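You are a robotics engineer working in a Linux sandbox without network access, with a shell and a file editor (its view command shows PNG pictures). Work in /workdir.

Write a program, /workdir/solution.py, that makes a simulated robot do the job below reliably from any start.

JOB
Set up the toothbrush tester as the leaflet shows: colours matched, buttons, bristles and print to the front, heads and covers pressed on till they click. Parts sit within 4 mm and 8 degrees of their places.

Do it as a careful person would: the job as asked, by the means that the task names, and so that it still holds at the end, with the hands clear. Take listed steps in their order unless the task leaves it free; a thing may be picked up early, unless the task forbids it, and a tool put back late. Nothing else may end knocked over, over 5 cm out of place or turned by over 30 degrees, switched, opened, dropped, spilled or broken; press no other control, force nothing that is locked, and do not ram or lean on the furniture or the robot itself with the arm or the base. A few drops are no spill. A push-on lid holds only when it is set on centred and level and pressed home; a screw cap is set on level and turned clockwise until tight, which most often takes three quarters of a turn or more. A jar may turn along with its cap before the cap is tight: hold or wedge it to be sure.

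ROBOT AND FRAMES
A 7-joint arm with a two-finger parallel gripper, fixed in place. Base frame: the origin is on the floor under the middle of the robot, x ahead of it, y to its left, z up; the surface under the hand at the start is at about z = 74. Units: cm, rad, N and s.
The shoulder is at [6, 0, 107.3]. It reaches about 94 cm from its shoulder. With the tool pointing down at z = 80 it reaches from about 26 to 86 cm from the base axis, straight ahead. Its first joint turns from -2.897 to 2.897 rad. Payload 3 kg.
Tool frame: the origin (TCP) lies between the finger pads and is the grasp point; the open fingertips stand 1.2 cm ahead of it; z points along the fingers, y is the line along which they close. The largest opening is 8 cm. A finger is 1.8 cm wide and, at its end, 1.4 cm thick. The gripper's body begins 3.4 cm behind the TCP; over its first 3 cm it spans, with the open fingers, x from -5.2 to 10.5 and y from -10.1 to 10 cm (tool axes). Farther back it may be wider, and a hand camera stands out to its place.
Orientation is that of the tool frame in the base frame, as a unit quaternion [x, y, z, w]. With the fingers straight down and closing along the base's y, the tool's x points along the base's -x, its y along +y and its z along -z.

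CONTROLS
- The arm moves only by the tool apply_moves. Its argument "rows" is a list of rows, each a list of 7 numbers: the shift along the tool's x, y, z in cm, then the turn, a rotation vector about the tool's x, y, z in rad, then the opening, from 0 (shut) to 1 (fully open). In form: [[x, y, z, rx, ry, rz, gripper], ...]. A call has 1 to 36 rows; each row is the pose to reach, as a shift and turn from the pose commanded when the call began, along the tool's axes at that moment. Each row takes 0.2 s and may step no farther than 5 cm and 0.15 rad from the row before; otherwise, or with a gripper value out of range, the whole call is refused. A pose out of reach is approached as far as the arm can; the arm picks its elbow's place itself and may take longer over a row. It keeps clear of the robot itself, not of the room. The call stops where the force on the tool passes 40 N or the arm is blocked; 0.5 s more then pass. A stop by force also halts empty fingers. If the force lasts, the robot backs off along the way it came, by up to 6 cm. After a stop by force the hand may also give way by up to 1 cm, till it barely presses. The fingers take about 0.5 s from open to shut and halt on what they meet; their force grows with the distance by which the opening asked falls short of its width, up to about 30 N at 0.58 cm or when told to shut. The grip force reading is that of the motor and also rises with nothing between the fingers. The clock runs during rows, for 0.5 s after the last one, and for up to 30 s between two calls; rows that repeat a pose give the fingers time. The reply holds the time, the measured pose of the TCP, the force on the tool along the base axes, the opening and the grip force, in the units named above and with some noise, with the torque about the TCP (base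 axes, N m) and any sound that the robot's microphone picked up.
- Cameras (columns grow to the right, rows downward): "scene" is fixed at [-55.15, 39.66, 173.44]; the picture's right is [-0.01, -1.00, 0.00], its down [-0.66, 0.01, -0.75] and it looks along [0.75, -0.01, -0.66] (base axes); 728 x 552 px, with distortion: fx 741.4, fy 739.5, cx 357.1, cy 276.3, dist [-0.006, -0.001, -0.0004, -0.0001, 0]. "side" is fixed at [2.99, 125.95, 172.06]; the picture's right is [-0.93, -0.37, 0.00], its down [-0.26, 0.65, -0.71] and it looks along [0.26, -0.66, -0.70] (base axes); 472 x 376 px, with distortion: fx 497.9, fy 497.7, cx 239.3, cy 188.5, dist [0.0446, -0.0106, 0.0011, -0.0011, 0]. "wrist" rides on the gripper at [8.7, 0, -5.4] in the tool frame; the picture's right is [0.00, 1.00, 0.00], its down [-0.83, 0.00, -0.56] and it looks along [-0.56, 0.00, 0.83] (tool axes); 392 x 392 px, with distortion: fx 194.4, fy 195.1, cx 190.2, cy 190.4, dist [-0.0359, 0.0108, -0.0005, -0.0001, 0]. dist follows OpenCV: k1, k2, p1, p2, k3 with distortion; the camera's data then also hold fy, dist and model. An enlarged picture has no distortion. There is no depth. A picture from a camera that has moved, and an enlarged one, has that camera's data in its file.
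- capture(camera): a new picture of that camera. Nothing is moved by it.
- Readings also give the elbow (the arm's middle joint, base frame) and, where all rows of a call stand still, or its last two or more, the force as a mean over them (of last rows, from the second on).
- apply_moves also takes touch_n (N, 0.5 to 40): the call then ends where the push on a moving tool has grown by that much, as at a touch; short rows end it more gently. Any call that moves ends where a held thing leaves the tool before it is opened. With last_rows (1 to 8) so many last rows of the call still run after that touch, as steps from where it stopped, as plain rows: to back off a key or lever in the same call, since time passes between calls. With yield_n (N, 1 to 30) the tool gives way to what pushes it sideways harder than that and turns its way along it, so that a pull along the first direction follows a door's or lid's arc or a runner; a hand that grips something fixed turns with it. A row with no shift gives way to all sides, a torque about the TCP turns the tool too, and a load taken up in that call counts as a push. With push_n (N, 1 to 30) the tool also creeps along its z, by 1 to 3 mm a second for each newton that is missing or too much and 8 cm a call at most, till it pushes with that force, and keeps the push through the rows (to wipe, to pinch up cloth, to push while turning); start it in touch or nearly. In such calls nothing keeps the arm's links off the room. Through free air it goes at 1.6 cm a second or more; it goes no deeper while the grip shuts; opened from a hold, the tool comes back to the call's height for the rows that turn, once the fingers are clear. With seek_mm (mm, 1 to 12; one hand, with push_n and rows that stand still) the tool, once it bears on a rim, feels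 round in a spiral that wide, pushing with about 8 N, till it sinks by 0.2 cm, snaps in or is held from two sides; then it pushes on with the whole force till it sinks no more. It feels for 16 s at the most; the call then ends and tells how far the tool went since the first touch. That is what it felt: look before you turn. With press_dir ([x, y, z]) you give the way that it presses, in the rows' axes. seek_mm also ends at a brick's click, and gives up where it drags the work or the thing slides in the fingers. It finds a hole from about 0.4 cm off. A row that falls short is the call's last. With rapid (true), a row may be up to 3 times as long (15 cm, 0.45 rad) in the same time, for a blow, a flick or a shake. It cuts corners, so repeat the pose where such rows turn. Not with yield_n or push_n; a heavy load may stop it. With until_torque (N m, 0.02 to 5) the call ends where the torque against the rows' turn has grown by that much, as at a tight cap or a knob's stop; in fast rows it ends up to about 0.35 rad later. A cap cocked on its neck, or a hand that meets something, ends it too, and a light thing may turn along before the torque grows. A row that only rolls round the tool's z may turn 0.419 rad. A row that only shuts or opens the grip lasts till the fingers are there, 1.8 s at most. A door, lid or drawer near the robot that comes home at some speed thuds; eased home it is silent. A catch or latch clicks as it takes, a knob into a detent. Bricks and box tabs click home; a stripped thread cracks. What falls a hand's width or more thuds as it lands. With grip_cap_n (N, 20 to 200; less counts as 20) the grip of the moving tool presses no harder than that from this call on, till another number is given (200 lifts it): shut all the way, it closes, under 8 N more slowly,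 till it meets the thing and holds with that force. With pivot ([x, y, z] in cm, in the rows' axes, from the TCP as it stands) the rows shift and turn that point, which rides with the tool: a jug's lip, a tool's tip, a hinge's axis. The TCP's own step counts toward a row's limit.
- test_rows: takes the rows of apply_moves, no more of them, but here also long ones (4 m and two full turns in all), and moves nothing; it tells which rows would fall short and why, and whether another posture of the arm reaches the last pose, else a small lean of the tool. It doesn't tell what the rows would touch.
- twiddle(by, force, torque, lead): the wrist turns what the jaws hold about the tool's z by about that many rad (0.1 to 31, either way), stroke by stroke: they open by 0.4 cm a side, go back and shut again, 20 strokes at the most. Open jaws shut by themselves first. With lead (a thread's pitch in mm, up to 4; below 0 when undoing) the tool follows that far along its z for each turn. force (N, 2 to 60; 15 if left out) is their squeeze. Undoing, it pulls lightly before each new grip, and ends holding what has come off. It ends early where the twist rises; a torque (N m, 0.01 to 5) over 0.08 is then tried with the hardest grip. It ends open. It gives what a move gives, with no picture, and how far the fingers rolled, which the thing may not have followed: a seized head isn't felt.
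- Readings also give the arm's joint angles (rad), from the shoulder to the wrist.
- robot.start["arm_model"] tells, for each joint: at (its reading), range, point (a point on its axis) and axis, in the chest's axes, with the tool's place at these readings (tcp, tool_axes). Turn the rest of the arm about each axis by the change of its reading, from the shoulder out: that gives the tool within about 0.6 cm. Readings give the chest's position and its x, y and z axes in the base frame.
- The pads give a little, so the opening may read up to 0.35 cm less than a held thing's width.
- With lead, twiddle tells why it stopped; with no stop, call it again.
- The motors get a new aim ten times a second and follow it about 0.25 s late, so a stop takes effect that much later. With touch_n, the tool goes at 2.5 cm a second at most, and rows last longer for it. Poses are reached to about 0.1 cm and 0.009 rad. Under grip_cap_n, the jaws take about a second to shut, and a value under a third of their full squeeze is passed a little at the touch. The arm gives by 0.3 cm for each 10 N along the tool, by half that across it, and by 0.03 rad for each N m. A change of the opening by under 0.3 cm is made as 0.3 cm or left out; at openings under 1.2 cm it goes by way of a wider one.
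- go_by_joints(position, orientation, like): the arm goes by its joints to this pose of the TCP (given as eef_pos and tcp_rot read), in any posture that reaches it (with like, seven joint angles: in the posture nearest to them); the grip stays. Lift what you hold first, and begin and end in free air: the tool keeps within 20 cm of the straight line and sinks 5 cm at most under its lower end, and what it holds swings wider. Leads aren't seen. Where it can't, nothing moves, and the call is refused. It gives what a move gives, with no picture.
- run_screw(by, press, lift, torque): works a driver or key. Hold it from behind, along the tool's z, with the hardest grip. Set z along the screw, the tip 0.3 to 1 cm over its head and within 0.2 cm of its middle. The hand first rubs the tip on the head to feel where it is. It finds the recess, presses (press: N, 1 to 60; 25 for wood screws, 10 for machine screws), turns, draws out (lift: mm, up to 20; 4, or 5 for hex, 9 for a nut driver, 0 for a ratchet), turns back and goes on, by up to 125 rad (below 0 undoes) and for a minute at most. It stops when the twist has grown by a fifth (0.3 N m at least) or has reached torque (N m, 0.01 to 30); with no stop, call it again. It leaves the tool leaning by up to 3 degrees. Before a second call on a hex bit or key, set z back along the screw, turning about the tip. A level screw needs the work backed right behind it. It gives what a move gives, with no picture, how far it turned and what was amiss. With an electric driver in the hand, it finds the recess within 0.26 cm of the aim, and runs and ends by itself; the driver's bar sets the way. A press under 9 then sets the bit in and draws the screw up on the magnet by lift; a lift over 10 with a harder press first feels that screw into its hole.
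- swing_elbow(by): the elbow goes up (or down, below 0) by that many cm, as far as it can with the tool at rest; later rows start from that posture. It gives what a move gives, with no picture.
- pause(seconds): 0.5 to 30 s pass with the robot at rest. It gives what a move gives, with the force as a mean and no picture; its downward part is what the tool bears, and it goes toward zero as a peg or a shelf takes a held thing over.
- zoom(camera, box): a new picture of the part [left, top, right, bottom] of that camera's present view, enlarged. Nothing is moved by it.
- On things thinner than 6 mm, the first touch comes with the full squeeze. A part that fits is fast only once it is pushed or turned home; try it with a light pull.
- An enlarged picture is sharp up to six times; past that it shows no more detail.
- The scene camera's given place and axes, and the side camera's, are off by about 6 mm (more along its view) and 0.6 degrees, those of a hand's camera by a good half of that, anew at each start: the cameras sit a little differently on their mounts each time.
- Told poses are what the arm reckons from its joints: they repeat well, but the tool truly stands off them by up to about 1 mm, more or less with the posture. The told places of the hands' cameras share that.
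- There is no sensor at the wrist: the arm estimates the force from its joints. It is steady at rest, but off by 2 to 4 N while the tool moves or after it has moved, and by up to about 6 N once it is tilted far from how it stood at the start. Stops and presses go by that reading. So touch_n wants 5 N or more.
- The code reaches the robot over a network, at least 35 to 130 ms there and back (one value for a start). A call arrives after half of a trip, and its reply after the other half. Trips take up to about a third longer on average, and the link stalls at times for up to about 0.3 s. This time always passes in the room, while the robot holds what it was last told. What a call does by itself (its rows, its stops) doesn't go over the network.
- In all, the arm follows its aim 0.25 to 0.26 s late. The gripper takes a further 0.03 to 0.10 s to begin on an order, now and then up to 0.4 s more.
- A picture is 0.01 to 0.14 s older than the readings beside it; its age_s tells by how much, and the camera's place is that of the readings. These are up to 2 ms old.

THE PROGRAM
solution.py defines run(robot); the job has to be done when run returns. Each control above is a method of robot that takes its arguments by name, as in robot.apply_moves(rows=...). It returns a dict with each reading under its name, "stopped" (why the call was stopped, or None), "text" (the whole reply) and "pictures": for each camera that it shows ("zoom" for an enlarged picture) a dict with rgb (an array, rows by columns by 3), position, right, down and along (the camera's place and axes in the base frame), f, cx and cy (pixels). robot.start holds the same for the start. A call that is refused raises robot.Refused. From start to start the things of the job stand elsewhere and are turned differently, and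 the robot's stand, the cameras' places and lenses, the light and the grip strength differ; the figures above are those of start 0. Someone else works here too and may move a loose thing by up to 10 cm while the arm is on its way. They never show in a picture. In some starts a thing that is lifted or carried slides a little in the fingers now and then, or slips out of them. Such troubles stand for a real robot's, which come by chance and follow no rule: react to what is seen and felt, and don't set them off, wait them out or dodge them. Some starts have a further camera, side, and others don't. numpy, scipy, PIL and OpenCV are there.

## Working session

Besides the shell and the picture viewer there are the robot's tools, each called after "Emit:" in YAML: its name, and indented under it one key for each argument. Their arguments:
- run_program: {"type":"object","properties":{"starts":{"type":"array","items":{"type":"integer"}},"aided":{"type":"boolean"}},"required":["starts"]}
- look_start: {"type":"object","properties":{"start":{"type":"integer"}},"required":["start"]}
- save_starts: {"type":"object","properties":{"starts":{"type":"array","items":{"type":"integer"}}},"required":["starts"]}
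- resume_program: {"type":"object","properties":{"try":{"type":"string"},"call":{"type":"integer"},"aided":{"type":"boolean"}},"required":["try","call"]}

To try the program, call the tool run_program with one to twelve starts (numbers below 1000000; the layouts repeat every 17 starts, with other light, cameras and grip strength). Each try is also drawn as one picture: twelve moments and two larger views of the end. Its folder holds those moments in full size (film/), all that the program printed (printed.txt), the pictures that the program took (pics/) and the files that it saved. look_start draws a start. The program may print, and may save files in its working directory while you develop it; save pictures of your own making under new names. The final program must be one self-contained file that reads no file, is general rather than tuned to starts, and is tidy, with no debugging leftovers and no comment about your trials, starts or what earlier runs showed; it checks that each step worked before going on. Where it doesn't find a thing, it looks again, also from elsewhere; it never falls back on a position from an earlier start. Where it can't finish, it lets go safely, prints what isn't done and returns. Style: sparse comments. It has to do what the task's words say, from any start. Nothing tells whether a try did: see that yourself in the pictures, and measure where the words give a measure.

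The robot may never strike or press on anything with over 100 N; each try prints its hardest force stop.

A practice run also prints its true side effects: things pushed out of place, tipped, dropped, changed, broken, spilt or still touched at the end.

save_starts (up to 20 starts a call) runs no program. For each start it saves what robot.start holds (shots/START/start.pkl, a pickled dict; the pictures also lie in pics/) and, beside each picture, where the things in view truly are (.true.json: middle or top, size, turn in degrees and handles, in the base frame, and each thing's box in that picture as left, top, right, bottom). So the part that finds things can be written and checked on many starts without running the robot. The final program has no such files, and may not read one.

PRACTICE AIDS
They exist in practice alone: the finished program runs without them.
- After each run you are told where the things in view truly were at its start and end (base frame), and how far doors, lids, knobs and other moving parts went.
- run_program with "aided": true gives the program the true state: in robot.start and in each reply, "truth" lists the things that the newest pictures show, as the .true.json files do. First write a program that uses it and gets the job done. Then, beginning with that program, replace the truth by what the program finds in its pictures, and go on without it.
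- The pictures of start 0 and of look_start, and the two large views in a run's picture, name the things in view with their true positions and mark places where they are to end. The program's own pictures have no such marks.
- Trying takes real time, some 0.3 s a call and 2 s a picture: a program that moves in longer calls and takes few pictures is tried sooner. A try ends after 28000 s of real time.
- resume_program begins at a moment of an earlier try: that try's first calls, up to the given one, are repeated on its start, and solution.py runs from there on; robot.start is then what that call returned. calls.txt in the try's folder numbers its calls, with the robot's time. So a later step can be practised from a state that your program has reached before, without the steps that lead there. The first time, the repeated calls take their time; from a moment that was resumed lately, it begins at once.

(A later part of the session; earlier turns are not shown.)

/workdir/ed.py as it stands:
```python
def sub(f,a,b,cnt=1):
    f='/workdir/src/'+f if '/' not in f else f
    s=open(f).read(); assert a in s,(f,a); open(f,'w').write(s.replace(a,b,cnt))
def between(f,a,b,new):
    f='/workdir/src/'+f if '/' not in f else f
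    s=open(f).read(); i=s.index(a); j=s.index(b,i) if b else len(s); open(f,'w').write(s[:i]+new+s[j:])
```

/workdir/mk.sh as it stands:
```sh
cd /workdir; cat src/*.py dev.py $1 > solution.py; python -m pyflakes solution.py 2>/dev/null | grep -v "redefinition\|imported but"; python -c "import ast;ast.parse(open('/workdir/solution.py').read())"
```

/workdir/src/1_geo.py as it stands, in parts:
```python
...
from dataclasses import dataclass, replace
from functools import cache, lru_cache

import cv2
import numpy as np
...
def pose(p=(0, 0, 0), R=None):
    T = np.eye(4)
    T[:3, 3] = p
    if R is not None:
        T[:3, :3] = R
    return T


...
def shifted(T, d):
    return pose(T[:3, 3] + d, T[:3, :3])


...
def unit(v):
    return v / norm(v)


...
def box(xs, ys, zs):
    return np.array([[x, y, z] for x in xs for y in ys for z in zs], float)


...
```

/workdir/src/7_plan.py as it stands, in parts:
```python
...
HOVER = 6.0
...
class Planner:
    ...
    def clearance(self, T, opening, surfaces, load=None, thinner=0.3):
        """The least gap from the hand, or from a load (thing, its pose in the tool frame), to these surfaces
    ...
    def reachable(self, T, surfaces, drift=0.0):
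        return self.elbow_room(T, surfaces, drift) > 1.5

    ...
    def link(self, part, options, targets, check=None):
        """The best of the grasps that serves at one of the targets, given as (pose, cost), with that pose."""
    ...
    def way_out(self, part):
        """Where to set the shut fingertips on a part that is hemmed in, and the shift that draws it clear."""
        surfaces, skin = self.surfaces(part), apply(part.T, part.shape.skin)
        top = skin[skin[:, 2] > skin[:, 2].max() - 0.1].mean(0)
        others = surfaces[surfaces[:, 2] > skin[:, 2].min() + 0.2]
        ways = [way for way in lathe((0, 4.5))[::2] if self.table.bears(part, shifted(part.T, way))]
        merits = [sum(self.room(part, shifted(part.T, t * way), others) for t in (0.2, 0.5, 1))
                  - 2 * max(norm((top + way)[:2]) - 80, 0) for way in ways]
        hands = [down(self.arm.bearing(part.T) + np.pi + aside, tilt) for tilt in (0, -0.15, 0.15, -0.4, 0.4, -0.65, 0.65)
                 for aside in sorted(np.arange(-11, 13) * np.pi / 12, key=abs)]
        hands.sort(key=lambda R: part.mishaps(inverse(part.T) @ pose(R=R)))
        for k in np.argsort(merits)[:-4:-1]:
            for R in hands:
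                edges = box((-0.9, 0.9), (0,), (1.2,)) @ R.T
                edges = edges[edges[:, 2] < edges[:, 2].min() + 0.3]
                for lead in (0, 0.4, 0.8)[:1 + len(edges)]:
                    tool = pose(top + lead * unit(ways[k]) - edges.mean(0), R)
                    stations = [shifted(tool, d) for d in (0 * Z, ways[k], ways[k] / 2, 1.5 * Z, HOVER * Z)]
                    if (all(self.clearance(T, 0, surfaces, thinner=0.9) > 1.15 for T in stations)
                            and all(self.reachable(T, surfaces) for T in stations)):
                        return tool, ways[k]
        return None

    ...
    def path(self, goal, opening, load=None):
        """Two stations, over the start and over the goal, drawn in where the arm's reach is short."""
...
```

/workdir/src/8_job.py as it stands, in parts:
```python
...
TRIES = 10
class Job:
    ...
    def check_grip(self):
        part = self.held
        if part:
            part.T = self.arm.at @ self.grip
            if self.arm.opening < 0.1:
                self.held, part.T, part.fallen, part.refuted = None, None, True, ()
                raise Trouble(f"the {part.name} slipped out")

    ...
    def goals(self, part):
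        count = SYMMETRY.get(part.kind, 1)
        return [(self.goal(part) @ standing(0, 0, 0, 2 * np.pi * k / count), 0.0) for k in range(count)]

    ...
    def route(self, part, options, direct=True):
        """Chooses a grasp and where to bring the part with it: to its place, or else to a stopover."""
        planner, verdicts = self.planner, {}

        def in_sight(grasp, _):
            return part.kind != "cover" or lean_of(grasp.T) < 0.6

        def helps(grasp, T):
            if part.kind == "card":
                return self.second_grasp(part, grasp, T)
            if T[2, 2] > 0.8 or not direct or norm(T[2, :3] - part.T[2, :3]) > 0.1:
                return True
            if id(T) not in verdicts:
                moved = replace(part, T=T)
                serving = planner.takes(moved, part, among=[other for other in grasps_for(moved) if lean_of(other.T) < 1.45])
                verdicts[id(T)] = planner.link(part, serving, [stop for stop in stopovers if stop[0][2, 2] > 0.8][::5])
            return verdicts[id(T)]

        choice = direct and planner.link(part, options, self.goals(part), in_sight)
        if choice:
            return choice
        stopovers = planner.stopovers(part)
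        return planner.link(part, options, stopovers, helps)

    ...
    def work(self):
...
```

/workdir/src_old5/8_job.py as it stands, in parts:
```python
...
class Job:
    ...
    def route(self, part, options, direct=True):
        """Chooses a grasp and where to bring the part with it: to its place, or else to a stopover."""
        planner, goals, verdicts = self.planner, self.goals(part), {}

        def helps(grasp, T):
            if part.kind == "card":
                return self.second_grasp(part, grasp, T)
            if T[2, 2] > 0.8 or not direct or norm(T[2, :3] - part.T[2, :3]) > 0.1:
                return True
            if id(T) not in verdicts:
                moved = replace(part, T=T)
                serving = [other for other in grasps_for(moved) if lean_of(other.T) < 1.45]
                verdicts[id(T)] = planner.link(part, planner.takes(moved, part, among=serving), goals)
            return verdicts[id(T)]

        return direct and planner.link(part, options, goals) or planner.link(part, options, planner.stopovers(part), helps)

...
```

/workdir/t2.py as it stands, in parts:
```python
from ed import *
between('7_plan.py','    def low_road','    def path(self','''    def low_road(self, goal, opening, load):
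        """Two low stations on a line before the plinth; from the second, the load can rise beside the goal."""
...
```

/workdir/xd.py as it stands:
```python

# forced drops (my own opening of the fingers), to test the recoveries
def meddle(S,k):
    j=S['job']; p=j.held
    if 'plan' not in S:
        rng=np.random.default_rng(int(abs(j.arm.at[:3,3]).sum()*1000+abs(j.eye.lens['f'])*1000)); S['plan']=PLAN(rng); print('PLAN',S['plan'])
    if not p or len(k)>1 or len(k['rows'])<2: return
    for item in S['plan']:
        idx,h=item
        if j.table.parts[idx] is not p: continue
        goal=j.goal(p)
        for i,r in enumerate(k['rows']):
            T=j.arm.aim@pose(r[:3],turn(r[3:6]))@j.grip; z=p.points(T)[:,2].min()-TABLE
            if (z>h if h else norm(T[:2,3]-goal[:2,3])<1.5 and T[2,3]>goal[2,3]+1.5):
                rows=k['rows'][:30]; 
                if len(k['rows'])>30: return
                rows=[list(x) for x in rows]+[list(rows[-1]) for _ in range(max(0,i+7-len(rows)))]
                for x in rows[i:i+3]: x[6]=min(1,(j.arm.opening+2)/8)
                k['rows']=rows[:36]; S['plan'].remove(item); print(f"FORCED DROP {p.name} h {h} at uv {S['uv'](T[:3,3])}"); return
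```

```bash
cd /workdir; cat > /tmp/e1.py <<'EOF'
import sys; sys.path.insert(0,'/workdir')
from ed import *
sub('8_job.py','''planner, verdicts = self.planner, {}''','''planner, goals, verdicts = self.planner, self.goals(part), {}''')
sub('8_job.py','''                verdicts[id(T)] = planner.link(part, serving, [stop for stop in stopovers if stop[0][2, 2] > 0.8][::5])
''','''                upright = [(other, cost) for other, cost in stopovers if other[2, 2] > 0.8]
                verdicts[id(T)] = planner.link(part, serving, goals, in_sight) or planner.link(part, serving, upright)
''')
sub('8_job.py','planner.link(part, options, self.goals(part), in_sight)','planner.link(part, options, goals, in_sight)')
EOF
python /tmp/e1.py; sh mk.sh; export OMP_NUM_THREADS=1 OPENBLAS_NUM_THREADS=1; (timeout 500 python tm.py cover 1 16 > /tmp/a.txt 2>&1 & timeout 500 python tm.py cradle 2 14 > /tmp/b.txt 2>&1; wait); cut -c1-230 /tmp/a.txt /tmp/b.txt
```

```text
0 OK  8 [ 2.  -9.8]  [1.6 0.  0. ] 125 21s DRAGpink cover pcov t1.42 DOWN[-20. -13.] pcov t0.82 DOWN[ 33. -15.] pcov | 
1 OK  5 [-5.6 -7.2]  [0. 0. 0.] 0 3s DRAGteal cover tcov | 
2 OK  14 [ -1.  -11.9]  [1.6 0.  0. ] 99 12s pcov t1.42 gap3.9 DOWN[-38. -10.] pcov t0.82 DOWN[-39.  -9.] pcov | 
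3 OK  7 [-1.5 -9. ]  [1.6 0.  0. ] 67 28s pcov t1.72 gap2.7 DOWN[-23. -11.] pcov t0.82 DOWN[-24. -12.] pcov | 
4 OK  8 [-16.3 -13.3]  [1.6 0.  0. ] 66 20s pcov t1.42 DOWN[-20. -13.] pcov t0.82 DOWN[ 33. -15.] pcov | 
5 BAD 9 [ 7.1 10.7]  [1.6 0.  0. ] -65 61s SURVEY SURVEY SURVEY SURVEY | the black cover is hemmed in; the black cover is hemmed in; the black 
6 OK  7 [ 13.1 -15.4]  [0. 0. 0.] 0 1s bcov | 
7 BAD 14 [-7.5 -7.4]  [1.6 0.  0. ] -26 41s SURVEY SURVEY SURVEY SURVEY | the teal cover is hemmed in; the teal cover is hemmed in; the teal cov
8 OK  7 [ 5.  -7.6]  [3.1 0.  0. ] -19 36s DRAGblack cover bcov t2.84 gap2.2 DOWN[-25. -11.] bcov t1.57 DOWN[-23. -13.] bcov t0.82 DOWN[-24. -12.] bcov | 
9 OK  13 [  6.  -13.9]  [1.6 0.  0. ] -169 17s bcov t1.57 DOWN[-23. -12.] bcov t0.82 DOWN[-24. -12.] bcov | 
10 OK  15 [ -9.9 -10.9]  [1.6 0.  0. ] -140 7s tcov t0.82 DOWN[  6. -15.] tcov | 
11 OK  15 [-17.6  -9.2]  [1.6 0.  0. ] -20 30s tcov t1.57 DOWN[  5. -15.] tcov t0.82 DOWN[  6. -15.] tcov | 
12 OK  13 [  7.2 -10.6]  [0. 0. 0.] 0 1s bcov | 
13 OK  10 [ -7.6 -10.6]  [1.6 0.  0. ] 128 18s tcov t1.57 DOWN[-23. -11.] tcov t0.82 DOWN[-24. -12.] UNREACH UNREACH UNREACH tcov | 
14 OK  11 [18.3 -2.7]  [1.6 0.  0. ] 58 19s bcov t1.57 DOWN[-26. -11.] bcov t0.82 DOWN[-27. -12.] bcov | 
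15 OK  1 [  1.8 -16.5]  [0. 0. 0.] 0 1s bcov | 
0 OK  14 [-10.9  -4.5] ON [1.6 0.  0. ] -74 9s wcra t1.27 gap2.0 DOWN[-39.  -9.] wcra | 
1 OK  1 [10.5 -2.6] ON [1.6 0.  0. ] -17 9s wcra t1.42 DOWN[-24. -12.] wcra | 
2 OK  6 [-10.4 -11. ]  [2.7 0.  0. ] -50 15s wcra t2.70 gap3.9 DOWN[-25. -11.] wcra t1.12 DOWN[-24. -12.] wcra | 
3 OK  3 [6.8 4.2] ON [1.6 0.  0. ] 138 11s wcra t0.82 DOWN[-21. -12.] wcra | 
4 OK  5 [3.2 1.9] ON [1.6 0.  0. ] 28 9s wcra t1.12 DOWN[-36. -12.] wcra | 
5 OK  2 [-0.6 -1.6] ON [0. 0. 0.] 0 2s wcra | 
6 OK  0 [ 2.9 -2.5] ON [1.6 0.  0. ] 46 9s wcra t1.12 DOWN[-27.   9.] wcra | 
7 OK  16 [10.3 -3.7] ON [1.6 0.  0. ] -33 9s wcra t1.12 DOWN[-21. -12.] wcra | 
8 OK  1 [-12.7 -11.4]  [0. 0. 0.] 0 2s wcra | 
9 OK  4 [ 3.9 12.7]  [2.7 0.  0. ] -179 23s wcra t2.70 DOWN[-23.  12.] wcra t1.42 gap3.1 DOWN[ 39. -12.] wcra | 
10 OK  16 [  9.9 -13.8]  [1.6 0.  0. ] -87 10s wcra t1.27 gap1.9 DOWN[-21. -12.] UNREACH wcra | 
11 OK  4 [-13.6   8.1]  [2.7 0.  0. ] 57 27s DRAGcradle wcra t2.25 DOWN[-23.  12.] wcra t1.42 gap3.1 DOWN[ 39. -12.] wcra | 
12 OK  1 [-8.1 -3. ] ON [0.  1.6 0. ] 8 8s wcra t0.82 DOWN[-24. -12.] wcra | 
13 OK  12 [-3.3 -5.2] ON [2.7 0.  0. ] -162 18s wcra t1.95 DOWN[-35.  12.] wcra t0.97 DOWN[-36.  12.] wcra | 
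```

```bash
cd /workdir; cat > /tmp/e1.py <<'EOF'
import sys; sys.path.insert(0,'/workdir')
from ed import *
sub('7_plan.py','''        for k in np.argsort(merits)[:-4:-1]:
            for R in hands:
                edges = box((-0.9, 0.9), (0,), (1.2,)) @ R.T
                edges = edges[edges[:, 2] < edges[:, 2].min() + 0.3]
                for lead in (0, 0.4, 0.8)[:1 + len(edges)]:
                    tool = pose(top + lead * unit(ways[k]) - edges.mean(0), R)
                    stations = [shifted(tool, d) for d in (0 * Z, ways[k], ways[k] / 2, 1.5 * Z, HOVER * Z)]
                    if (all(self.clearance(T, 0, surfaces, thinner=0.9) > 1.15 for T in stations)
                            and all(self.reachable(T, surfaces) for T in stations)):
                        return tool, ways[k]
''','''        for margin, k, R in product((0.9, 0.3), np.argsort(merits)[:-4:-1], hands):
            edges = box((-0.9, 0.9), (0,), (1.2,)) @ R.T
            edges = edges[edges[:, 2] < edges[:, 2].min() + 0.3]
            for lead in (0, 0.4, 0.8)[:1 + len(edges)]:
                tool = pose(top + lead * unit(ways[k]) - edges.mean(0), R)
                stations = [shifted(tool, d) for d in (0 * Z, ways[k], ways[k] / 2, 1.5 * Z, HOVER * Z)]
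                if (all(self.clearance(T, 0, surfaces, thinner=margin) > margin + 0.25 for T in stations)
                        and all(self.reachable(T, surfaces) for T in stations)):
                    return tool, ways[k]
''')
sub('1_geo.py','from functools import cache, lru_cache\n','from functools import cache, lru_cache\nfrom itertools import product\n')
EOF
python /tmp/e1.py; sh mk.sh; cat tp.py; export OMP_NUM_THREADS=1 OPENBLAS_NUM_THREADS=1; timeout 500 python tm.py cover 1 16 5 7
```

```text
# offline planner test with perfect perception
from ld import *
import traceback,ld,sys,time,io,contextlib
L=pickle.load(open('layouts.pkl','rb'))
class Fake(Job):
    def __init__(s,n,verbose=False):
        st=pickle.load(open(f'shots/{n}/start.pkl','rb'))
        class R:
            start=st; Refused=KeyboardInterrupt
        s.arm=a=Arm(R); s.eye=Eye.__new__(Eye); s.eye.arm=a; s.eye.shoot=lambda *x,**k:None; s.eye.wide=lambda *x:None
        s.table=t=Table(); s.planner=Planner(a,t); s.plinth=t.plinth; s.held=s.grip=None; s.attempts=0; s.log=[]; s.first_bearing=a.bearing(a.at)
        pool=list(L[n])
        for th in [t.plinth,t.leaflet,*t.holders.values(),*t.parts]:
            x=[p for p in pool if p[:2]==(th.kind,th.ink)][0]; pool=[p for p in pool if p is not x]; th.T=x[2].copy()
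        for k in range(3):
            c,h,e,o=t.parts[k:12:3]; c.base,c.seat=t.plinth,(POCKETS[k],-1.2,2.3); h.base,h.seat=c,(0,0,2.2); e.base,e.seat=h,(0,0,13.); o.base,o.seat=e,(0,-.3,5.1)
        t.parts[-1].base,t.parts[-1].seat=t.plinth,(0,4.6,1.2)
        first=[(x,x.T) for x in t.known()]
        def bare(p):
            q=apply(inverse(t.plinth.T),p); ok=(q[:,1]>-19)&(abs(q[:,0])<55)&(q[:,1]<30)
            for x in t.known():
                if x is not s.held and x.kind not in SYMMETRY: ok&=~x.hides(np.r_[x.middle()[:2],300],p*(1,1,0)+73.9*Z)
            return ok
        t.bare=bare
        def follow(poses,**o):
            for T in poses[::2]+poses[-1:]:
                if a.solve(T) is None: s.log.append('UNREACH'+(':'+'<'.join(f.name for f in traceback.extract_stack()[-2:-6:-1])+str(apply(inverse(t.plinth.T),T[:3,3]).round())+str(round(lean_of(T),2)) if os.environ.get('U') else '')); break
            a.at=poses[-1].copy(); a.aim=a.at.copy(); a.opening=max(a.width,s.want); return True
        def byj(T,like): a.at=T.copy(); a.aim=T.copy(); s.log.append('JOINTS'); return True
        a.follow=follow; s.want=0; a.raise_elbow=lambda:True; a.by_joints=byj
    def approach(s,p,d):
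        g=Job.approach(s,p,d); s.want=g.width; s.log.append(f'{p.ink[0]}{p.kind[:3]}'+(f'[{g.T[0,3]:.0f},{angle(g.T[:3,2],-Z):.2f}{"" if g.cost<2 else "!"}]' if p.kind=='card' else '')+('n' if g.play<1 else '')+('s' if g.skew else '')+(' t%.2f'%angle(g.T[:3,2],-Z) if angle(g.T[:3,2],-Z)>.3 and p.kind!='card' else '')+(' gap%.1f'%s.planner.elbow_room(g.tool(p.T),s.planner.surfaces(p)) if s.planner.elbow_room(g.tool(p.T),s.planner.surfaces(p))<4 else '')); return g
    def sight(s,*a): return True
    def sight_held(s): s.check_grip(); return True
    def examine(s,p): s.views_of(p,3,3)
    def clicked(s): return True
    def survey(s): s.log.append('SURVEY'); s.withdraw(); n=len(s.overview()); s.log+=['FEWVIEWS']*(n<5)
    def prepare(s): s.arm.through([shifted(s.arm.at,max(0,TABLE+40-s.arm.at[2,3])*Z)]); n=len(s.overview()); s.log+=['FEWVIEWS']*(n<5)
    def set_down(s,p,T): s.log.append('DOWN%s'%apply(inverse(s.plinth.T),T[:3,3])[:2].round()); Job.set_down(s,p,T); p.T=T; s.last=T
    def let_go(s):
        p=s.held; s.want=0; Job.let_go(s)
        if p.kind in SYMMETRY and p.T[2,3]<TABLE+4 and p.fallen:
            R=p.T[:3,:3]; k=np.argmax(abs(R[2])); d=R[:,k]*np.sign(R[2,k]); w=np.cross(d,Z); T=p.resting(turn(w/max(norm(w),1e-9)*angle(d,Z))@R); p.T=shifted(T,(p.middle()-p.middle(T))*(1,1,0))
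    def put(s): pass
    def regrip(s,c,T): Job.regrip(s,c,T); g=inverse(s.grip); s.log.append(f'RE[{g[0,3]:.0f},{angle(g[:3,2],-Z):.2f}]')
    def drag(s,p,*a): s.log.append('DRAG'+p.name); s.want=0; Job.drag(s,p,*a)
    def confirm(s,p,*a):
        p.T=s.goal(p); p.done=True
        if p.kind=='card': s.views_of(p,1,3)
if __name__=='__main__':
    for n in map(int,sys.argv[1:]) if sys.argv[1:] else range(17):
        t0=time.time(); j=Fake(n); o=io.StringIO()
        with contextlib.redirect_stdout(o): j.work()
        print(n,f'{time.time()-t0:.0f}s',*[x for x in j.log if len(x)!=4 or x.isupper()],'|',o.getvalue().strip().replace('\n','; ')[:200],flush=True)
5 OK  9 [ 7.1 10.7]  [1.6 0.  0. ] -65 55s DRAGblack cover DRAGblack cover bcov t1.87 DOWN[ 36. -11.] bcov t0.82 DOWN[ 36. -12.] bcov | 
7 OK  14 [-7.5 -7.4]  [1.6 0.  0. ] -26 33s DRAGteal cover UNREACH UNREACH tcov t1.57 gap3.1 UNREACH UNREACH DOWN[-38.  -9.] UNREACH | 
```

```bash
cd /workdir; export OMP_NUM_THREADS=1 OPENBLAS_NUM_THREADS=1; (U=1 timeout 500 python tm.py cover 1 16 7 13 > /tmp/a.txt &  U=1 timeout 500 python tm.py cradle 2 14 10 > /tmp/b.txt; wait); cat /tmp/a.txt /tmp/b.txt
```

```text
7 OK  14 [-7.5 -7.4]  [1.6 0.  0. ] -26 31s DRAGteal cover UNREACH:trim<drag<drag<free[-8. -8.  6.]0.15 UNREACH:shift<drag<drag<free[ -8. -13.   7.]0.15 tcov t1.57 gap3.1 UNREACH:trim<take<advance<attempt[ -7. -11.   5.]0.15 UNREACH:shift<lift<take<advance[ -7. -11.   4.]0.15 DOWN[-38.  -9.] UNREACH:through<go<reach<set_down[ -8. -12.   5.]0.15 | 
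13 OK  10 [ -7.6 -10.6]  [1.6 0.  0. ] 128 17s tcov t1.57 DOWN[-23. -11.] tcov t0.82 DOWN[-24. -12.] UNREACH:trim<set_down<set_down<deliver[-24. -12.   1.]0.42 UNREACH:let_go<let_go<deliver<advance[-24. -12.   1.]0.42 UNREACH:jaws<let_go<let_go<deliver[-24. -12.   1.]0.42 tcov | 
10 OK  16 [  9.9 -13.8]  [1.6 0.  0. ] -87 10s wcra t1.27 gap1.9 DOWN[-21. -12.] UNREACH:through<go<reach<set_down[  8. -15.   9.]0.32 wcra | 
```

```bash
cd /workdir; for d in runs/01[5-9]* runs/02*; do f=$d/out.txt; [ -f $f ] || continue; if ! grep -q "PLAN\|FORCED" $f; then echo "$d $(grep -o 'the .* slipped out' $f | sed 's/the //; s/ slipped out//' | tr '\n' ',') $(tail -1 $f)"; fi; done | awk '{$1=substr($1,6)}1' | cut -c1-140
```

```text
015_start102 END calls 115 t 158.2 done 0
015_start103 END calls 117 t 168.1 done 0
015_start104 cradle,teal handle, END calls 218 t 431.7 done 3
015_start105 END calls 291 t 499.8 done 12
015_start106 END calls 115 t 167.4 done 0
015_start107 END calls 115 t 167.9 done 0
016_start102 KeyError: 'job'
017_start102 END calls 337 t 583.7 done 10
017_start103 END calls 388 t 679.2 done 13
017_start104 pink cover, END calls 376 t 722.6 done 10
017_start106 END calls 475 t 883.2 done 12
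017_start107 cradle, END calls 572 t 1248.1 done 13
017_start108 card, END calls 487 t 998.6 done 12
018_start10 END calls 25 t 51.0 done 0
018_start15 END calls 27 t 52.9 done 0
018_start16 END calls 29 t 58.0 done 0
018_start7 END calls 27 t 55.1 done 0
019_start0 END calls 332 t 599.8 done 13
019_start12 END calls 309 t 577.3 done 11
019_start13 END calls 340 t 603.4 done 13
019_start15 END calls 352 t 631.7 done 13
019_start16 END calls 356 t 658.8 done 13
019_start8 END calls 392 t 747.9 done 13
020_start12 END calls 18 t 38.7 done 0
021_start11 END calls 391 t 666.1 done 13
021_start12 END calls 418 t 723.1 done 13
021_start13 END calls 397 t 667.0 done 13
021_start16 END calls 375 t 643.6 done 13
021_start2 END calls 399 t 659.2 done 13
021_start3 END calls 384 t 636.5 done 13
022_start170 cradle,teal cover,teal cover, END calls 851 t 1393.3 done 12
022_start171 black cover, END calls 714 t 1145.4 done 12
022_start174 END calls 394 t 667.5 done 13
022_start175 teal cover, END calls 657 t 1137.2 done 12
022_start176 END calls 373 t 596.9 done 13
022_start177 END calls 23 t 41.5 done 0
022_start178 END calls 456 t 801.5 done 13
022_start179 END calls 416 t 692.8 done 13
022_start180 cradle, END calls 433 t 712.0 done 13
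022_start183 END calls 440 t 764.6 done 13
022_start184 END calls 434 t 758.4 done 13
022_start185 pink handle,black cover,black cover, END calls 786 t 1365.7 done 10
```

```bash
cd /workdir; cat > xd2.py <<'EOF'
def PLAN(rng): return [(int(rng.integers(3)),[0,3.5,4.4][rng.integers(3)]),(3+int(rng.integers(3)),[0,4,6,8][rng.integers(4)]),(6+int(rng.integers(3)),[0,5,9,15][rng.integers(4)])]
def experiment(robot):
    j=Job(robot)
    for p in j.table.parts[9:]: p.tries=TRIES
    j.work()
EOF
sh mk.sh "xd.py xd2.py"
```

```text
(no output)
```

Emit:
run_program:
  starts: [221,222,223,224,225,226,227,228]
  aided: true

```text
start 221: the program ran to its end; ended at 617 s after 374 calls; force stops 0; side effects: none; picture: runs/024_start221/film.png
truly, at the start (base frame, cm): brush cradle middle [19.9, 72.7, 75.6], turned 100.0 degrees; teal toothbrush handle middle [16.9, 53.7, 82.0], turned -41.0 degrees; brush cradle middle [27.2, 28.5, 75.6], turned -135.0 degrees; pink toothbrush handle middle [21.6, 49.6, 82.0], turned -41.0 degrees; brush cradle middle [14.1, 39.4, 75.6], turned -120.0 degrees; black toothbrush handle middle [12.2, 57.8, 82.0], turned -41.0 degrees; back card middle [68.6, 30.7, 81.4], turned -39.0 degrees; teal brush head middle [58.0, 12.2, 78.7], turned -44.0 degrees; teal head cover middle [49.8, 9.8, 75.0], turned 73.0 degrees; pink brush head middle [50.0, 19.8, 78.7], turned -44.0 degrees; pink head cover middle [62.7, 8.4, 75.0], turned -60.0 degrees; black brush head middle [54.0, 16.0, 78.7], turned -44.0 degrees; black head cover middle [36.6, 16.0, 75.0], turned -72.0 degrees; handle holder middle [16.9, 53.7, 75.7], turned -41.0 degrees
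truly, at the end (base frame, cm): brush cradle middle [39.1, 39.1, 77.9], turned 135.0 degrees; teal toothbrush handle middle [33.6, 44.7, 85.9], turned -45.0 degrees; brush cradle middle [33.6, 44.7, 77.9], turned -45.0 degrees; pink toothbrush handle middle [39.1, 39.1, 85.9], turned -45.0 degrees; brush cradle middle [44.6, 33.6, 77.9], turned 135.0 degrees; black toothbrush handle middle [44.6, 33.6, 85.9], turned -45.0 degrees; back card middle [68.6, 30.7, 81.4], turned -39.0 degrees; teal brush head middle [33.5, 44.6, 95.0], turned -45.0 degrees; teal head cover middle [49.8, 9.8, 75.0], turned 73.0 degrees; pink brush head middle [39.0, 39.0, 95.0], turned -45.0 degrees; pink head cover middle [62.7, 8.4, 75.0], turned -60.0 degrees; black brush head middle [44.5, 33.6, 95.0], turned -45.0 degrees; black head cover middle [36.6, 16.0, 75.0], turned -72.0 degrees; tester plinth middle [39.9, 40.0, 75.5], turned -45.0 degrees

start 222: the program ran to its end; ended at 990 s after 581 calls; force stops 0; side effects: none; picture: runs/024_start222/film.png
truly, at the start (base frame, cm): brush cradle middle [26.0, 39.2, 75.6], turned 178.0 degrees; teal toothbrush handle middle [25.7, 72.6, 82.0], turned -65.0 degrees; brush cradle middle [32.7, 31.5, 75.6], turned -11.0 degrees; pink toothbrush handle middle [28.3, 67.0, 82.0], turned -65.0 degrees; brush cradle middle [5.8, 75.8, 75.6], turned 61.0 degrees; black toothbrush handle middle [23.0, 78.2, 82.0], turned -65.0 degrees; back card middle [64.8, 40.4, 81.4], turned -42.0 degrees; teal brush head middle [55.1, 22.1, 78.7], turned -56.0 degrees; teal head cover middle [47.9, 19.5, 75.0], turned -46.0 degrees; pink brush head middle [49.0, 31.2, 78.7], turned -56.0 degrees; pink head cover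 middle [45.7, 14.5, 75.0], turned -27.0 degrees; black brush head middle [52.0, 26.6, 78.7], turned -56.0 degrees; black head cover middle [41.2, 22.1, 75.0], turned -47.0 degrees; tester plinth middle [39.9, 47.0, 75.5], turned -45.0 degrees; handle holder middle [25.7, 72.6, 75.7], turned -65.0 degrees; head holder middle [52.1, 26.7, 75.3], turned -56.0 degrees
truly, at the end (base frame, cm): brush cradle middle [39.1, 46.2, 77.9], turned 135.0 degrees; teal toothbrush handle middle [33.5, 51.7, 85.9], turned -45.0 degrees; brush cradle middle [44.6, 40.7, 77.9], turned -45.0 degrees; pink toothbrush handle middle [39.1, 46.3, 85.9], turned -45.0 degrees; brush cradle middle [33.5, 51.7, 77.9], turned -45.0 degrees; black toothbrush handle middle [37.9, 85.3, 75.3], turned -131.0 degrees; back card middle [64.8, 40.4, 81.4], turned -42.0 degrees; teal brush head middle [33.4, 51.6, 95.0], turned -45.0 degrees; teal head cover middle [47.9, 19.5, 75.0], turned -46.0 degrees; pink brush head middle [39.0, 46.2, 95.0], turned -45.0 degrees; pink head cover middle [45.7, 14.5, 75.0], turned -27.0 degrees; black brush head middle [52.0, 26.6, 78.7], turned -56.0 degrees; black head cover middle [41.2, 22.1, 75.0], turned -47.0 degrees; tester plinth middle [39.9, 47.0, 75.5], turned -45.0 degrees

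start 223: the program ran to its end; ended at 925 s after 510 calls; force stops 0; side effects: none; picture: runs/024_start223/film.png
truly, at the start (base frame, cm): brush cradle middle [30.2, 21.1, 75.6], turned -73.0 degrees; teal toothbrush handle middle [16.1, 48.9, 82.0], turned -43.0 degrees; brush cradle middle [15.3, 39.0, 75.6], turned -44.0 degrees; pink toothbrush handle middle [20.7, 44.7, 82.0], turned -43.0 degrees; brush cradle middle [30.7, 60.2, 75.6], turned 50.0 degrees; black toothbrush handle middle [11.6, 53.1, 82.0], turned -43.0 degrees; back card middle [71.0, 19.3, 81.4], turned -37.0 degrees; teal brush head middle [56.5, 4.6, 78.7], turned -48.0 degrees; teal head cover middle [45.7, 2.5, 75.0], turned -43.0 degrees; pink brush head middle [49.1, 12.7, 78.7], turned -48.0 degrees; pink head cover middle [56.7, 13.7, 75.0], turned -10.0 degrees; black brush head middle [52.8, 8.6, 78.7], turned -48.0 degrees; black head cover middle [38.4, 6.6, 75.0], turned -34.0 degrees; tester plinth middle [39.9, 32.9, 75.5], turned -45.0 degrees; leaflet middle [54.5, 63.6, 87.3], turned -36.0 degrees; handle holder middle [16.1, 48.9, 75.7], turned -43.0 degrees
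truly, at the end (base frame, cm): brush cradle middle [33.6, 37.6, 77.9], turned -45.0 degrees; teal toothbrush handle middle [33.6, 37.6, 85.9], turned -45.0 degrees; brush cradle middle [44.6, 26.6, 77.9], turned 135.0 degrees; pink toothbrush handle middle [39.1, 32.1, 85.9], turned -45.0 degrees; brush cradle middle [39.1, 32.1, 77.9], turned -45.0 degrees; black toothbrush handle middle [44.5, 26.6, 85.9], turned -45.0 degrees; back card middle [71.0, 19.3, 81.4], turned -37.0 degrees; teal brush head middle [33.5, 37.6, 95.0], turned -45.0 degrees; teal head cover middle [45.7, 2.5, 75.0], turned -43.0 degrees; pink brush head middle [39.1, 32.0, 95.0], turned -44.0 degrees; pink head cover middle [56.7, 13.7, 75.0], turned -10.0 degrees; black brush head middle [44.5, 26.5, 95.0], turned -45.0 degrees; black head cover middle [38.4, 6.6, 75.0], turned -34.0 degrees; tester plinth middle [39.9, 32.9, 75.5], turned -45.0 degrees

start 224: the program ran to its end; ended at 656 s after 402 calls; force stops 0; side effects: none; picture: runs/024_start224/film.png
truly, at the start (base frame, cm): brush cradle middle [21.1, 67.0, 75.6], turned -18.0 degrees; teal toothbrush handle middle [10.1, 61.7, 82.0], turned -31.0 degrees; brush cradle middle [12.5, 36.1, 75.6], turned 62.0 degrees; pink toothbrush handle middle [15.5, 58.5, 82.0], turned -31.0 degrees; brush cradle middle [41.9, 49.3, 75.6], turned 150.0 degrees; black toothbrush handle middle [4.8, 64.9, 82.0], turned -31.0 degrees; back card middle [58.1, 28.9, 81.4], turned -18.0 degrees; teal brush head middle [54.8, 13.8, 78.7], turned -46.0 degrees; teal head cover middle [40.8, 10.8, 75.0], turned 145.0 degrees; pink brush head middle [47.1, 21.7, 78.7], turned -46.0 degrees; pink head cover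 middle [44.5, 4.1, 75.0], turned -24.0 degrees; black brush head middle [50.9, 17.8, 78.7], turned -46.0 degrees; black head cover middle [40.0, 17.6, 75.0], turned -65.0 degrees; handle holder middle [10.1, 61.7, 75.7], turned -31.0 degrees; tester plinth middle [32.9, 40.0, 75.5], turned -45.0 degrees; leaflet middle [46.4, 67.3, 87.3], turned -46.0 degrees
truly, at the end (base frame, cm): brush cradle middle [32.0, 39.1, 77.9], turned 135.0 degrees; teal toothbrush handle middle [26.6, 44.7, 85.9], turned -45.0 degrees; brush cradle middle [37.5, 33.6, 77.9], turned 135.0 degrees; pink toothbrush handle middle [32.0, 39.2, 85.9], turned -45.0 degrees; brush cradle middle [26.5, 44.6, 77.9], turned 135.0 degrees; black toothbrush handle middle [37.5, 33.7, 85.9], turned -45.0 degrees; back card middle [58.1, 28.9, 81.4], turned -18.0 degrees; teal brush head middle [26.5, 44.6, 95.0], turned -45.0 degrees; teal head cover middle [40.8, 10.8, 75.0], turned 145.0 degrees; pink brush head middle [31.9, 39.1, 95.0], turned -45.0 degrees; pink head cover middle [44.5, 4.1, 75.0], turned -24.0 degrees; black brush head middle [37.5, 33.6, 95.0], turned -45.0 degrees; black head cover middle [40.0, 17.6, 75.0], turned -65.0 degrees; tester plinth middle [32.9, 40.0, 75.5], turned -45.0 degrees; leaflet middle [46.4, 67.3, 87.3], turned -46.0 degrees

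start 225: the program ran to its end; ended at 665 s after 382 calls; force stops 0; side effects: none; picture: runs/024_start225/film.png
truly, at the start (base frame, cm): brush cradle middle [3.2, 56.3, 75.6], turned -7.0 degrees; teal toothbrush handle middle [12.3, 60.8, 82.0], turned -55.0 degrees; brush cradle middle [30.3, 30.6, 75.6], turned -149.0 degrees; pink toothbrush handle middle [15.9, 55.7, 82.0], turned -55.0 degrees; brush cradle middle [0.5, 76.6, 75.6], turned 164.0 degrees; black toothbrush handle middle [8.8, 65.9, 82.0], turned -55.0 degrees; back card middle [68.6, 27.5, 81.4], turned -52.0 degrees; teal brush head middle [57.1, 18.1, 78.7], turned -37.0 degrees; teal head cover middle [32.3, 19.3, 75.0], turned -42.0 degrees; pink brush head middle [48.3, 24.7, 78.7], turned -37.0 degrees; pink head cover middle [48.1, 14.4, 75.0], turned -139.0 degrees; black brush head middle [52.7, 21.4, 78.7], turned -37.0 degrees; black head cover middle [36.7, 16.6, 75.0], turned -13.0 degrees; head holder middle [52.8, 21.5, 75.3], turned -37.0 degrees; poster holder middle [68.6, 27.5, 75.3], turned -52.0 degrees
truly, at the end (base frame, cm): brush cradle middle [35.6, 42.7, 77.9], turned -45.0 degrees; teal toothbrush handle middle [30.1, 48.2, 85.9], turned -45.0 degrees; brush cradle middle [30.1, 48.2, 77.9], turned -45.0 degrees; pink toothbrush handle middle [35.6, 42.7, 85.9], turned -45.0 degrees; brush cradle middle [41.1, 37.1, 77.9], turned -45.0 degrees; black toothbrush handle middle [41.1, 37.2, 85.9], turned -45.0 degrees; back card middle [68.6, 27.5, 81.4], turned -52.0 degrees; teal brush head middle [30.0, 48.1, 95.0], turned -45.0 degrees; teal head cover middle [32.3, 19.3, 75.0], turned -42.0 degrees; pink brush head middle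 [35.5, 42.6, 95.0], turned -45.0 degrees; pink head cover middle [48.1, 14.4, 75.0], turned -139.0 degrees; black brush head middle [41.0, 37.1, 95.0], turned -45.0 degrees; black head cover middle [36.7, 16.6, 75.0], turned -13.0 degrees; tester plinth middle [36.4, 43.5, 75.5], turned -45.0 degrees

start 226: the program ran to its end; ended at 1032 s after 552 calls; force stops 0; side effects: none; picture: runs/024_start226/film.png
truly, at the start (base frame, cm): brush cradle middle [28.6, 43.5, 75.6], turned 115.0 degrees; teal toothbrush handle middle [29.3, 68.3, 82.0], turned -58.0 degrees; brush cradle middle [54.3, 62.2, 75.6], turned 39.0 degrees; pink toothbrush handle middle [32.6, 63.0, 82.0], turned -58.0 degrees; brush cradle middle [23.2, 53.9, 75.6], turned 82.0 degrees; black toothbrush handle middle [26.0, 73.5, 82.0], turned -58.0 degrees; back card middle [77.6, 29.0, 81.4], turned -56.0 degrees; teal brush head middle [64.4, 19.2, 78.7], turned -58.0 degrees; teal head cover middle [49.8, 30.0, 75.0], turned -26.0 degrees; pink brush head middle [58.6, 28.6, 78.7], turned -58.0 degrees; pink head cover middle [59.7, 15.2, 75.0], turned -20.0 degrees; black brush head middle [61.5, 23.9, 78.7], turned -58.0 degrees; black head cover middle [49.0, 24.8, 75.0], turned -49.0 degrees; head holder middle [61.6, 24.0, 75.3], turned -58.0 degrees
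truly, at the end (base frame, cm): brush cradle middle [46.2, 46.2, 77.9], turned 135.0 degrees; teal toothbrush handle middle [40.7, 51.7, 85.9], turned -45.0 degrees; brush cradle middle [40.7, 51.7, 77.9], turned 135.0 degrees; pink toothbrush handle middle [46.2, 46.1, 85.9], turned -45.0 degrees; brush cradle middle [51.7, 40.7, 77.9], turned 135.0 degrees; black toothbrush handle middle [51.7, 40.7, 85.9], turned -45.0 degrees; back card middle [77.6, 29.0, 81.4], turned -56.0 degrees; teal brush head middle [40.6, 51.7, 95.0], turned -45.0 degrees; teal head cover middle [49.8, 30.0, 75.0], turned -26.0 degrees; pink brush head middle [46.1, 46.1, 95.0], turned -45.0 degrees; pink head cover middle [59.7, 15.2, 75.0], turned -20.0 degrees; black brush head middle [51.7, 40.6, 95.0], turned -45.0 degrees; black head cover middle [49.0, 24.8, 75.0], turned -49.0 degrees; tester plinth middle [47.0, 47.0, 75.5], turned -45.0 degrees

start 227: the program ran to its end; ended at 1108 s after 574 calls; force stops 0; side effects: none; picture: runs/024_start227/film.png
truly, at the start (base frame, cm): brush cradle middle [7.4, 61.0, 75.6], turned -22.0 degrees; teal toothbrush handle middle [23.4, 74.4, 82.0], turned -49.0 degrees; brush cradle middle [17.9, 44.2, 75.6], turned 169.0 degrees; pink toothbrush handle middle [27.5, 69.8, 82.0], turned -49.0 degrees; brush cradle middle [34.6, 30.2, 75.6], turned 159.0 degrees; black toothbrush handle middle [19.3, 79.1, 82.0], turned -49.0 degrees; back card middle [67.2, 30.1, 81.4], turned -39.0 degrees; teal brush head middle [62.2, 21.7, 78.7], turned -19.0 degrees; teal head cover middle [46.3, 31.1, 75.0], turned -75.0 degrees; pink brush head middle [51.8, 25.2, 78.7], turned -19.0 degrees; pink head cover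 middle [49.4, 17.3, 75.0], turned -140.0 degrees; black brush head middle [57.0, 23.4, 78.7], turned -19.0 degrees; black head cover middle [35.8, 23.4, 75.0], turned -20.0 degrees; tester plinth middle [39.9, 47.0, 75.5], turned -45.0 degrees; handle holder middle [23.4, 74.4, 75.7], turned -49.0 degrees; leaflet middle [55.6, 75.5, 87.3], turned -37.0 degrees
truly, at the end (base frame, cm): brush cradle middle [44.6, 40.7, 77.9], turned 135.0 degrees; teal toothbrush handle middle [33.6, 51.7, 85.9], turned -45.0 degrees; brush cradle middle [33.6, 51.7, 77.9], turned 135.0 degrees; pink toothbrush handle middle [39.1, 46.3, 85.9], turned -45.0 degrees; brush cradle middle [39.1, 46.2, 77.9], turned 135.0 degrees; black toothbrush handle middle [44.6, 40.7, 85.9], turned -45.0 degrees; back card middle [67.2, 30.1, 81.4], turned -39.0 degrees; teal brush head middle [33.5, 51.6, 95.0], turned -45.0 degrees; teal head cover middle [46.3, 31.1, 75.0], turned -75.0 degrees; pink brush head middle [39.0, 46.2, 95.0], turned -45.0 degrees; pink head cover middle [49.4, 17.3, 75.0], turned -140.0 degrees; black brush head middle [55.4, 31.7, 74.7], turned -152.0 degrees; black head cover middle [35.8, 23.4, 75.0], turned -20.0 degrees; head holder middle [57.0, 23.6, 75.3], turned -19.0 degrees; poster holder middle [67.2, 30.1, 75.3], turned -39.0 degrees

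start 228: the program ran to its end; ended at 1280 s after 650 calls; force stops 0; side effects: none; picture: runs/024_start228/film.png
truly, at the start (base frame, cm): brush cradle middle [20.8, 55.2, 75.6], turned -33.0 degrees; teal toothbrush handle middle [27.6, 74.1, 82.0], turned -48.0 degrees; brush cradle middle [42.9, 61.6, 75.6], turned -116.0 degrees; pink toothbrush handle middle [31.8, 69.4, 82.0], turned -48.0 degrees; brush cradle middle [26.4, 35.1, 75.6], turned -98.0 degrees; black toothbrush handle middle [23.5, 78.7, 82.0], turned -48.0 degrees; back card middle [69.8, 32.0, 81.4], turned -26.0 degrees; teal brush head middle [59.4, 23.3, 78.7], turned -49.0 degrees; teal head cover middle [42.0, 19.6, 75.0], turned -16.0 degrees; pink brush head middle [52.2, 31.6, 78.7], turned -49.0 degrees; pink head cover middle [66.4, 18.5, 75.0], turned -57.0 degrees; black brush head middle [55.8, 27.5, 78.7], turned -49.0 degrees; black head cover middle [45.4, 27.1, 75.0], turned -65.0 degrees; tester plinth middle [40.0, 47.0, 75.5], turned -45.0 degrees; head holder middle [55.9, 27.5, 75.3], turned -49.0 degrees; leaflet middle [58.1, 74.7, 87.3], turned -32.0 degrees
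truly, at the end (base frame, cm): brush cradle middle [39.1, 46.2, 77.9], turned 135.0 degrees; teal toothbrush handle middle [33.6, 51.7, 85.9], turned -47.0 degrees; brush cradle middle [33.6, 51.7, 77.9], turned -45.0 degrees; pink toothbrush handle middle [39.1, 46.2, 85.9], turned -45.0 degrees; brush cradle middle [44.6, 40.7, 77.9], turned -45.0 degrees; black toothbrush handle middle [44.6, 40.7, 85.9], turned -45.0 degrees; back card middle [69.8, 32.0, 81.4], turned -26.0 degrees; teal brush head middle [33.5, 51.6, 95.0], turned -45.0 degrees; teal head cover middle [42.0, 19.6, 75.0], turned -16.0 degrees; pink brush head middle [39.0, 46.1, 95.0], turned -45.0 degrees; pink head cover middle [66.4, 18.5, 75.0], turned -57.0 degrees; black brush head middle [44.5, 40.6, 95.0], turned -45.0 degrees; black head cover middle [45.4, 27.1, 75.0], turned -65.0 degrees; tester plinth middle [40.0, 47.0, 75.5], turned -45.0 degrees
```

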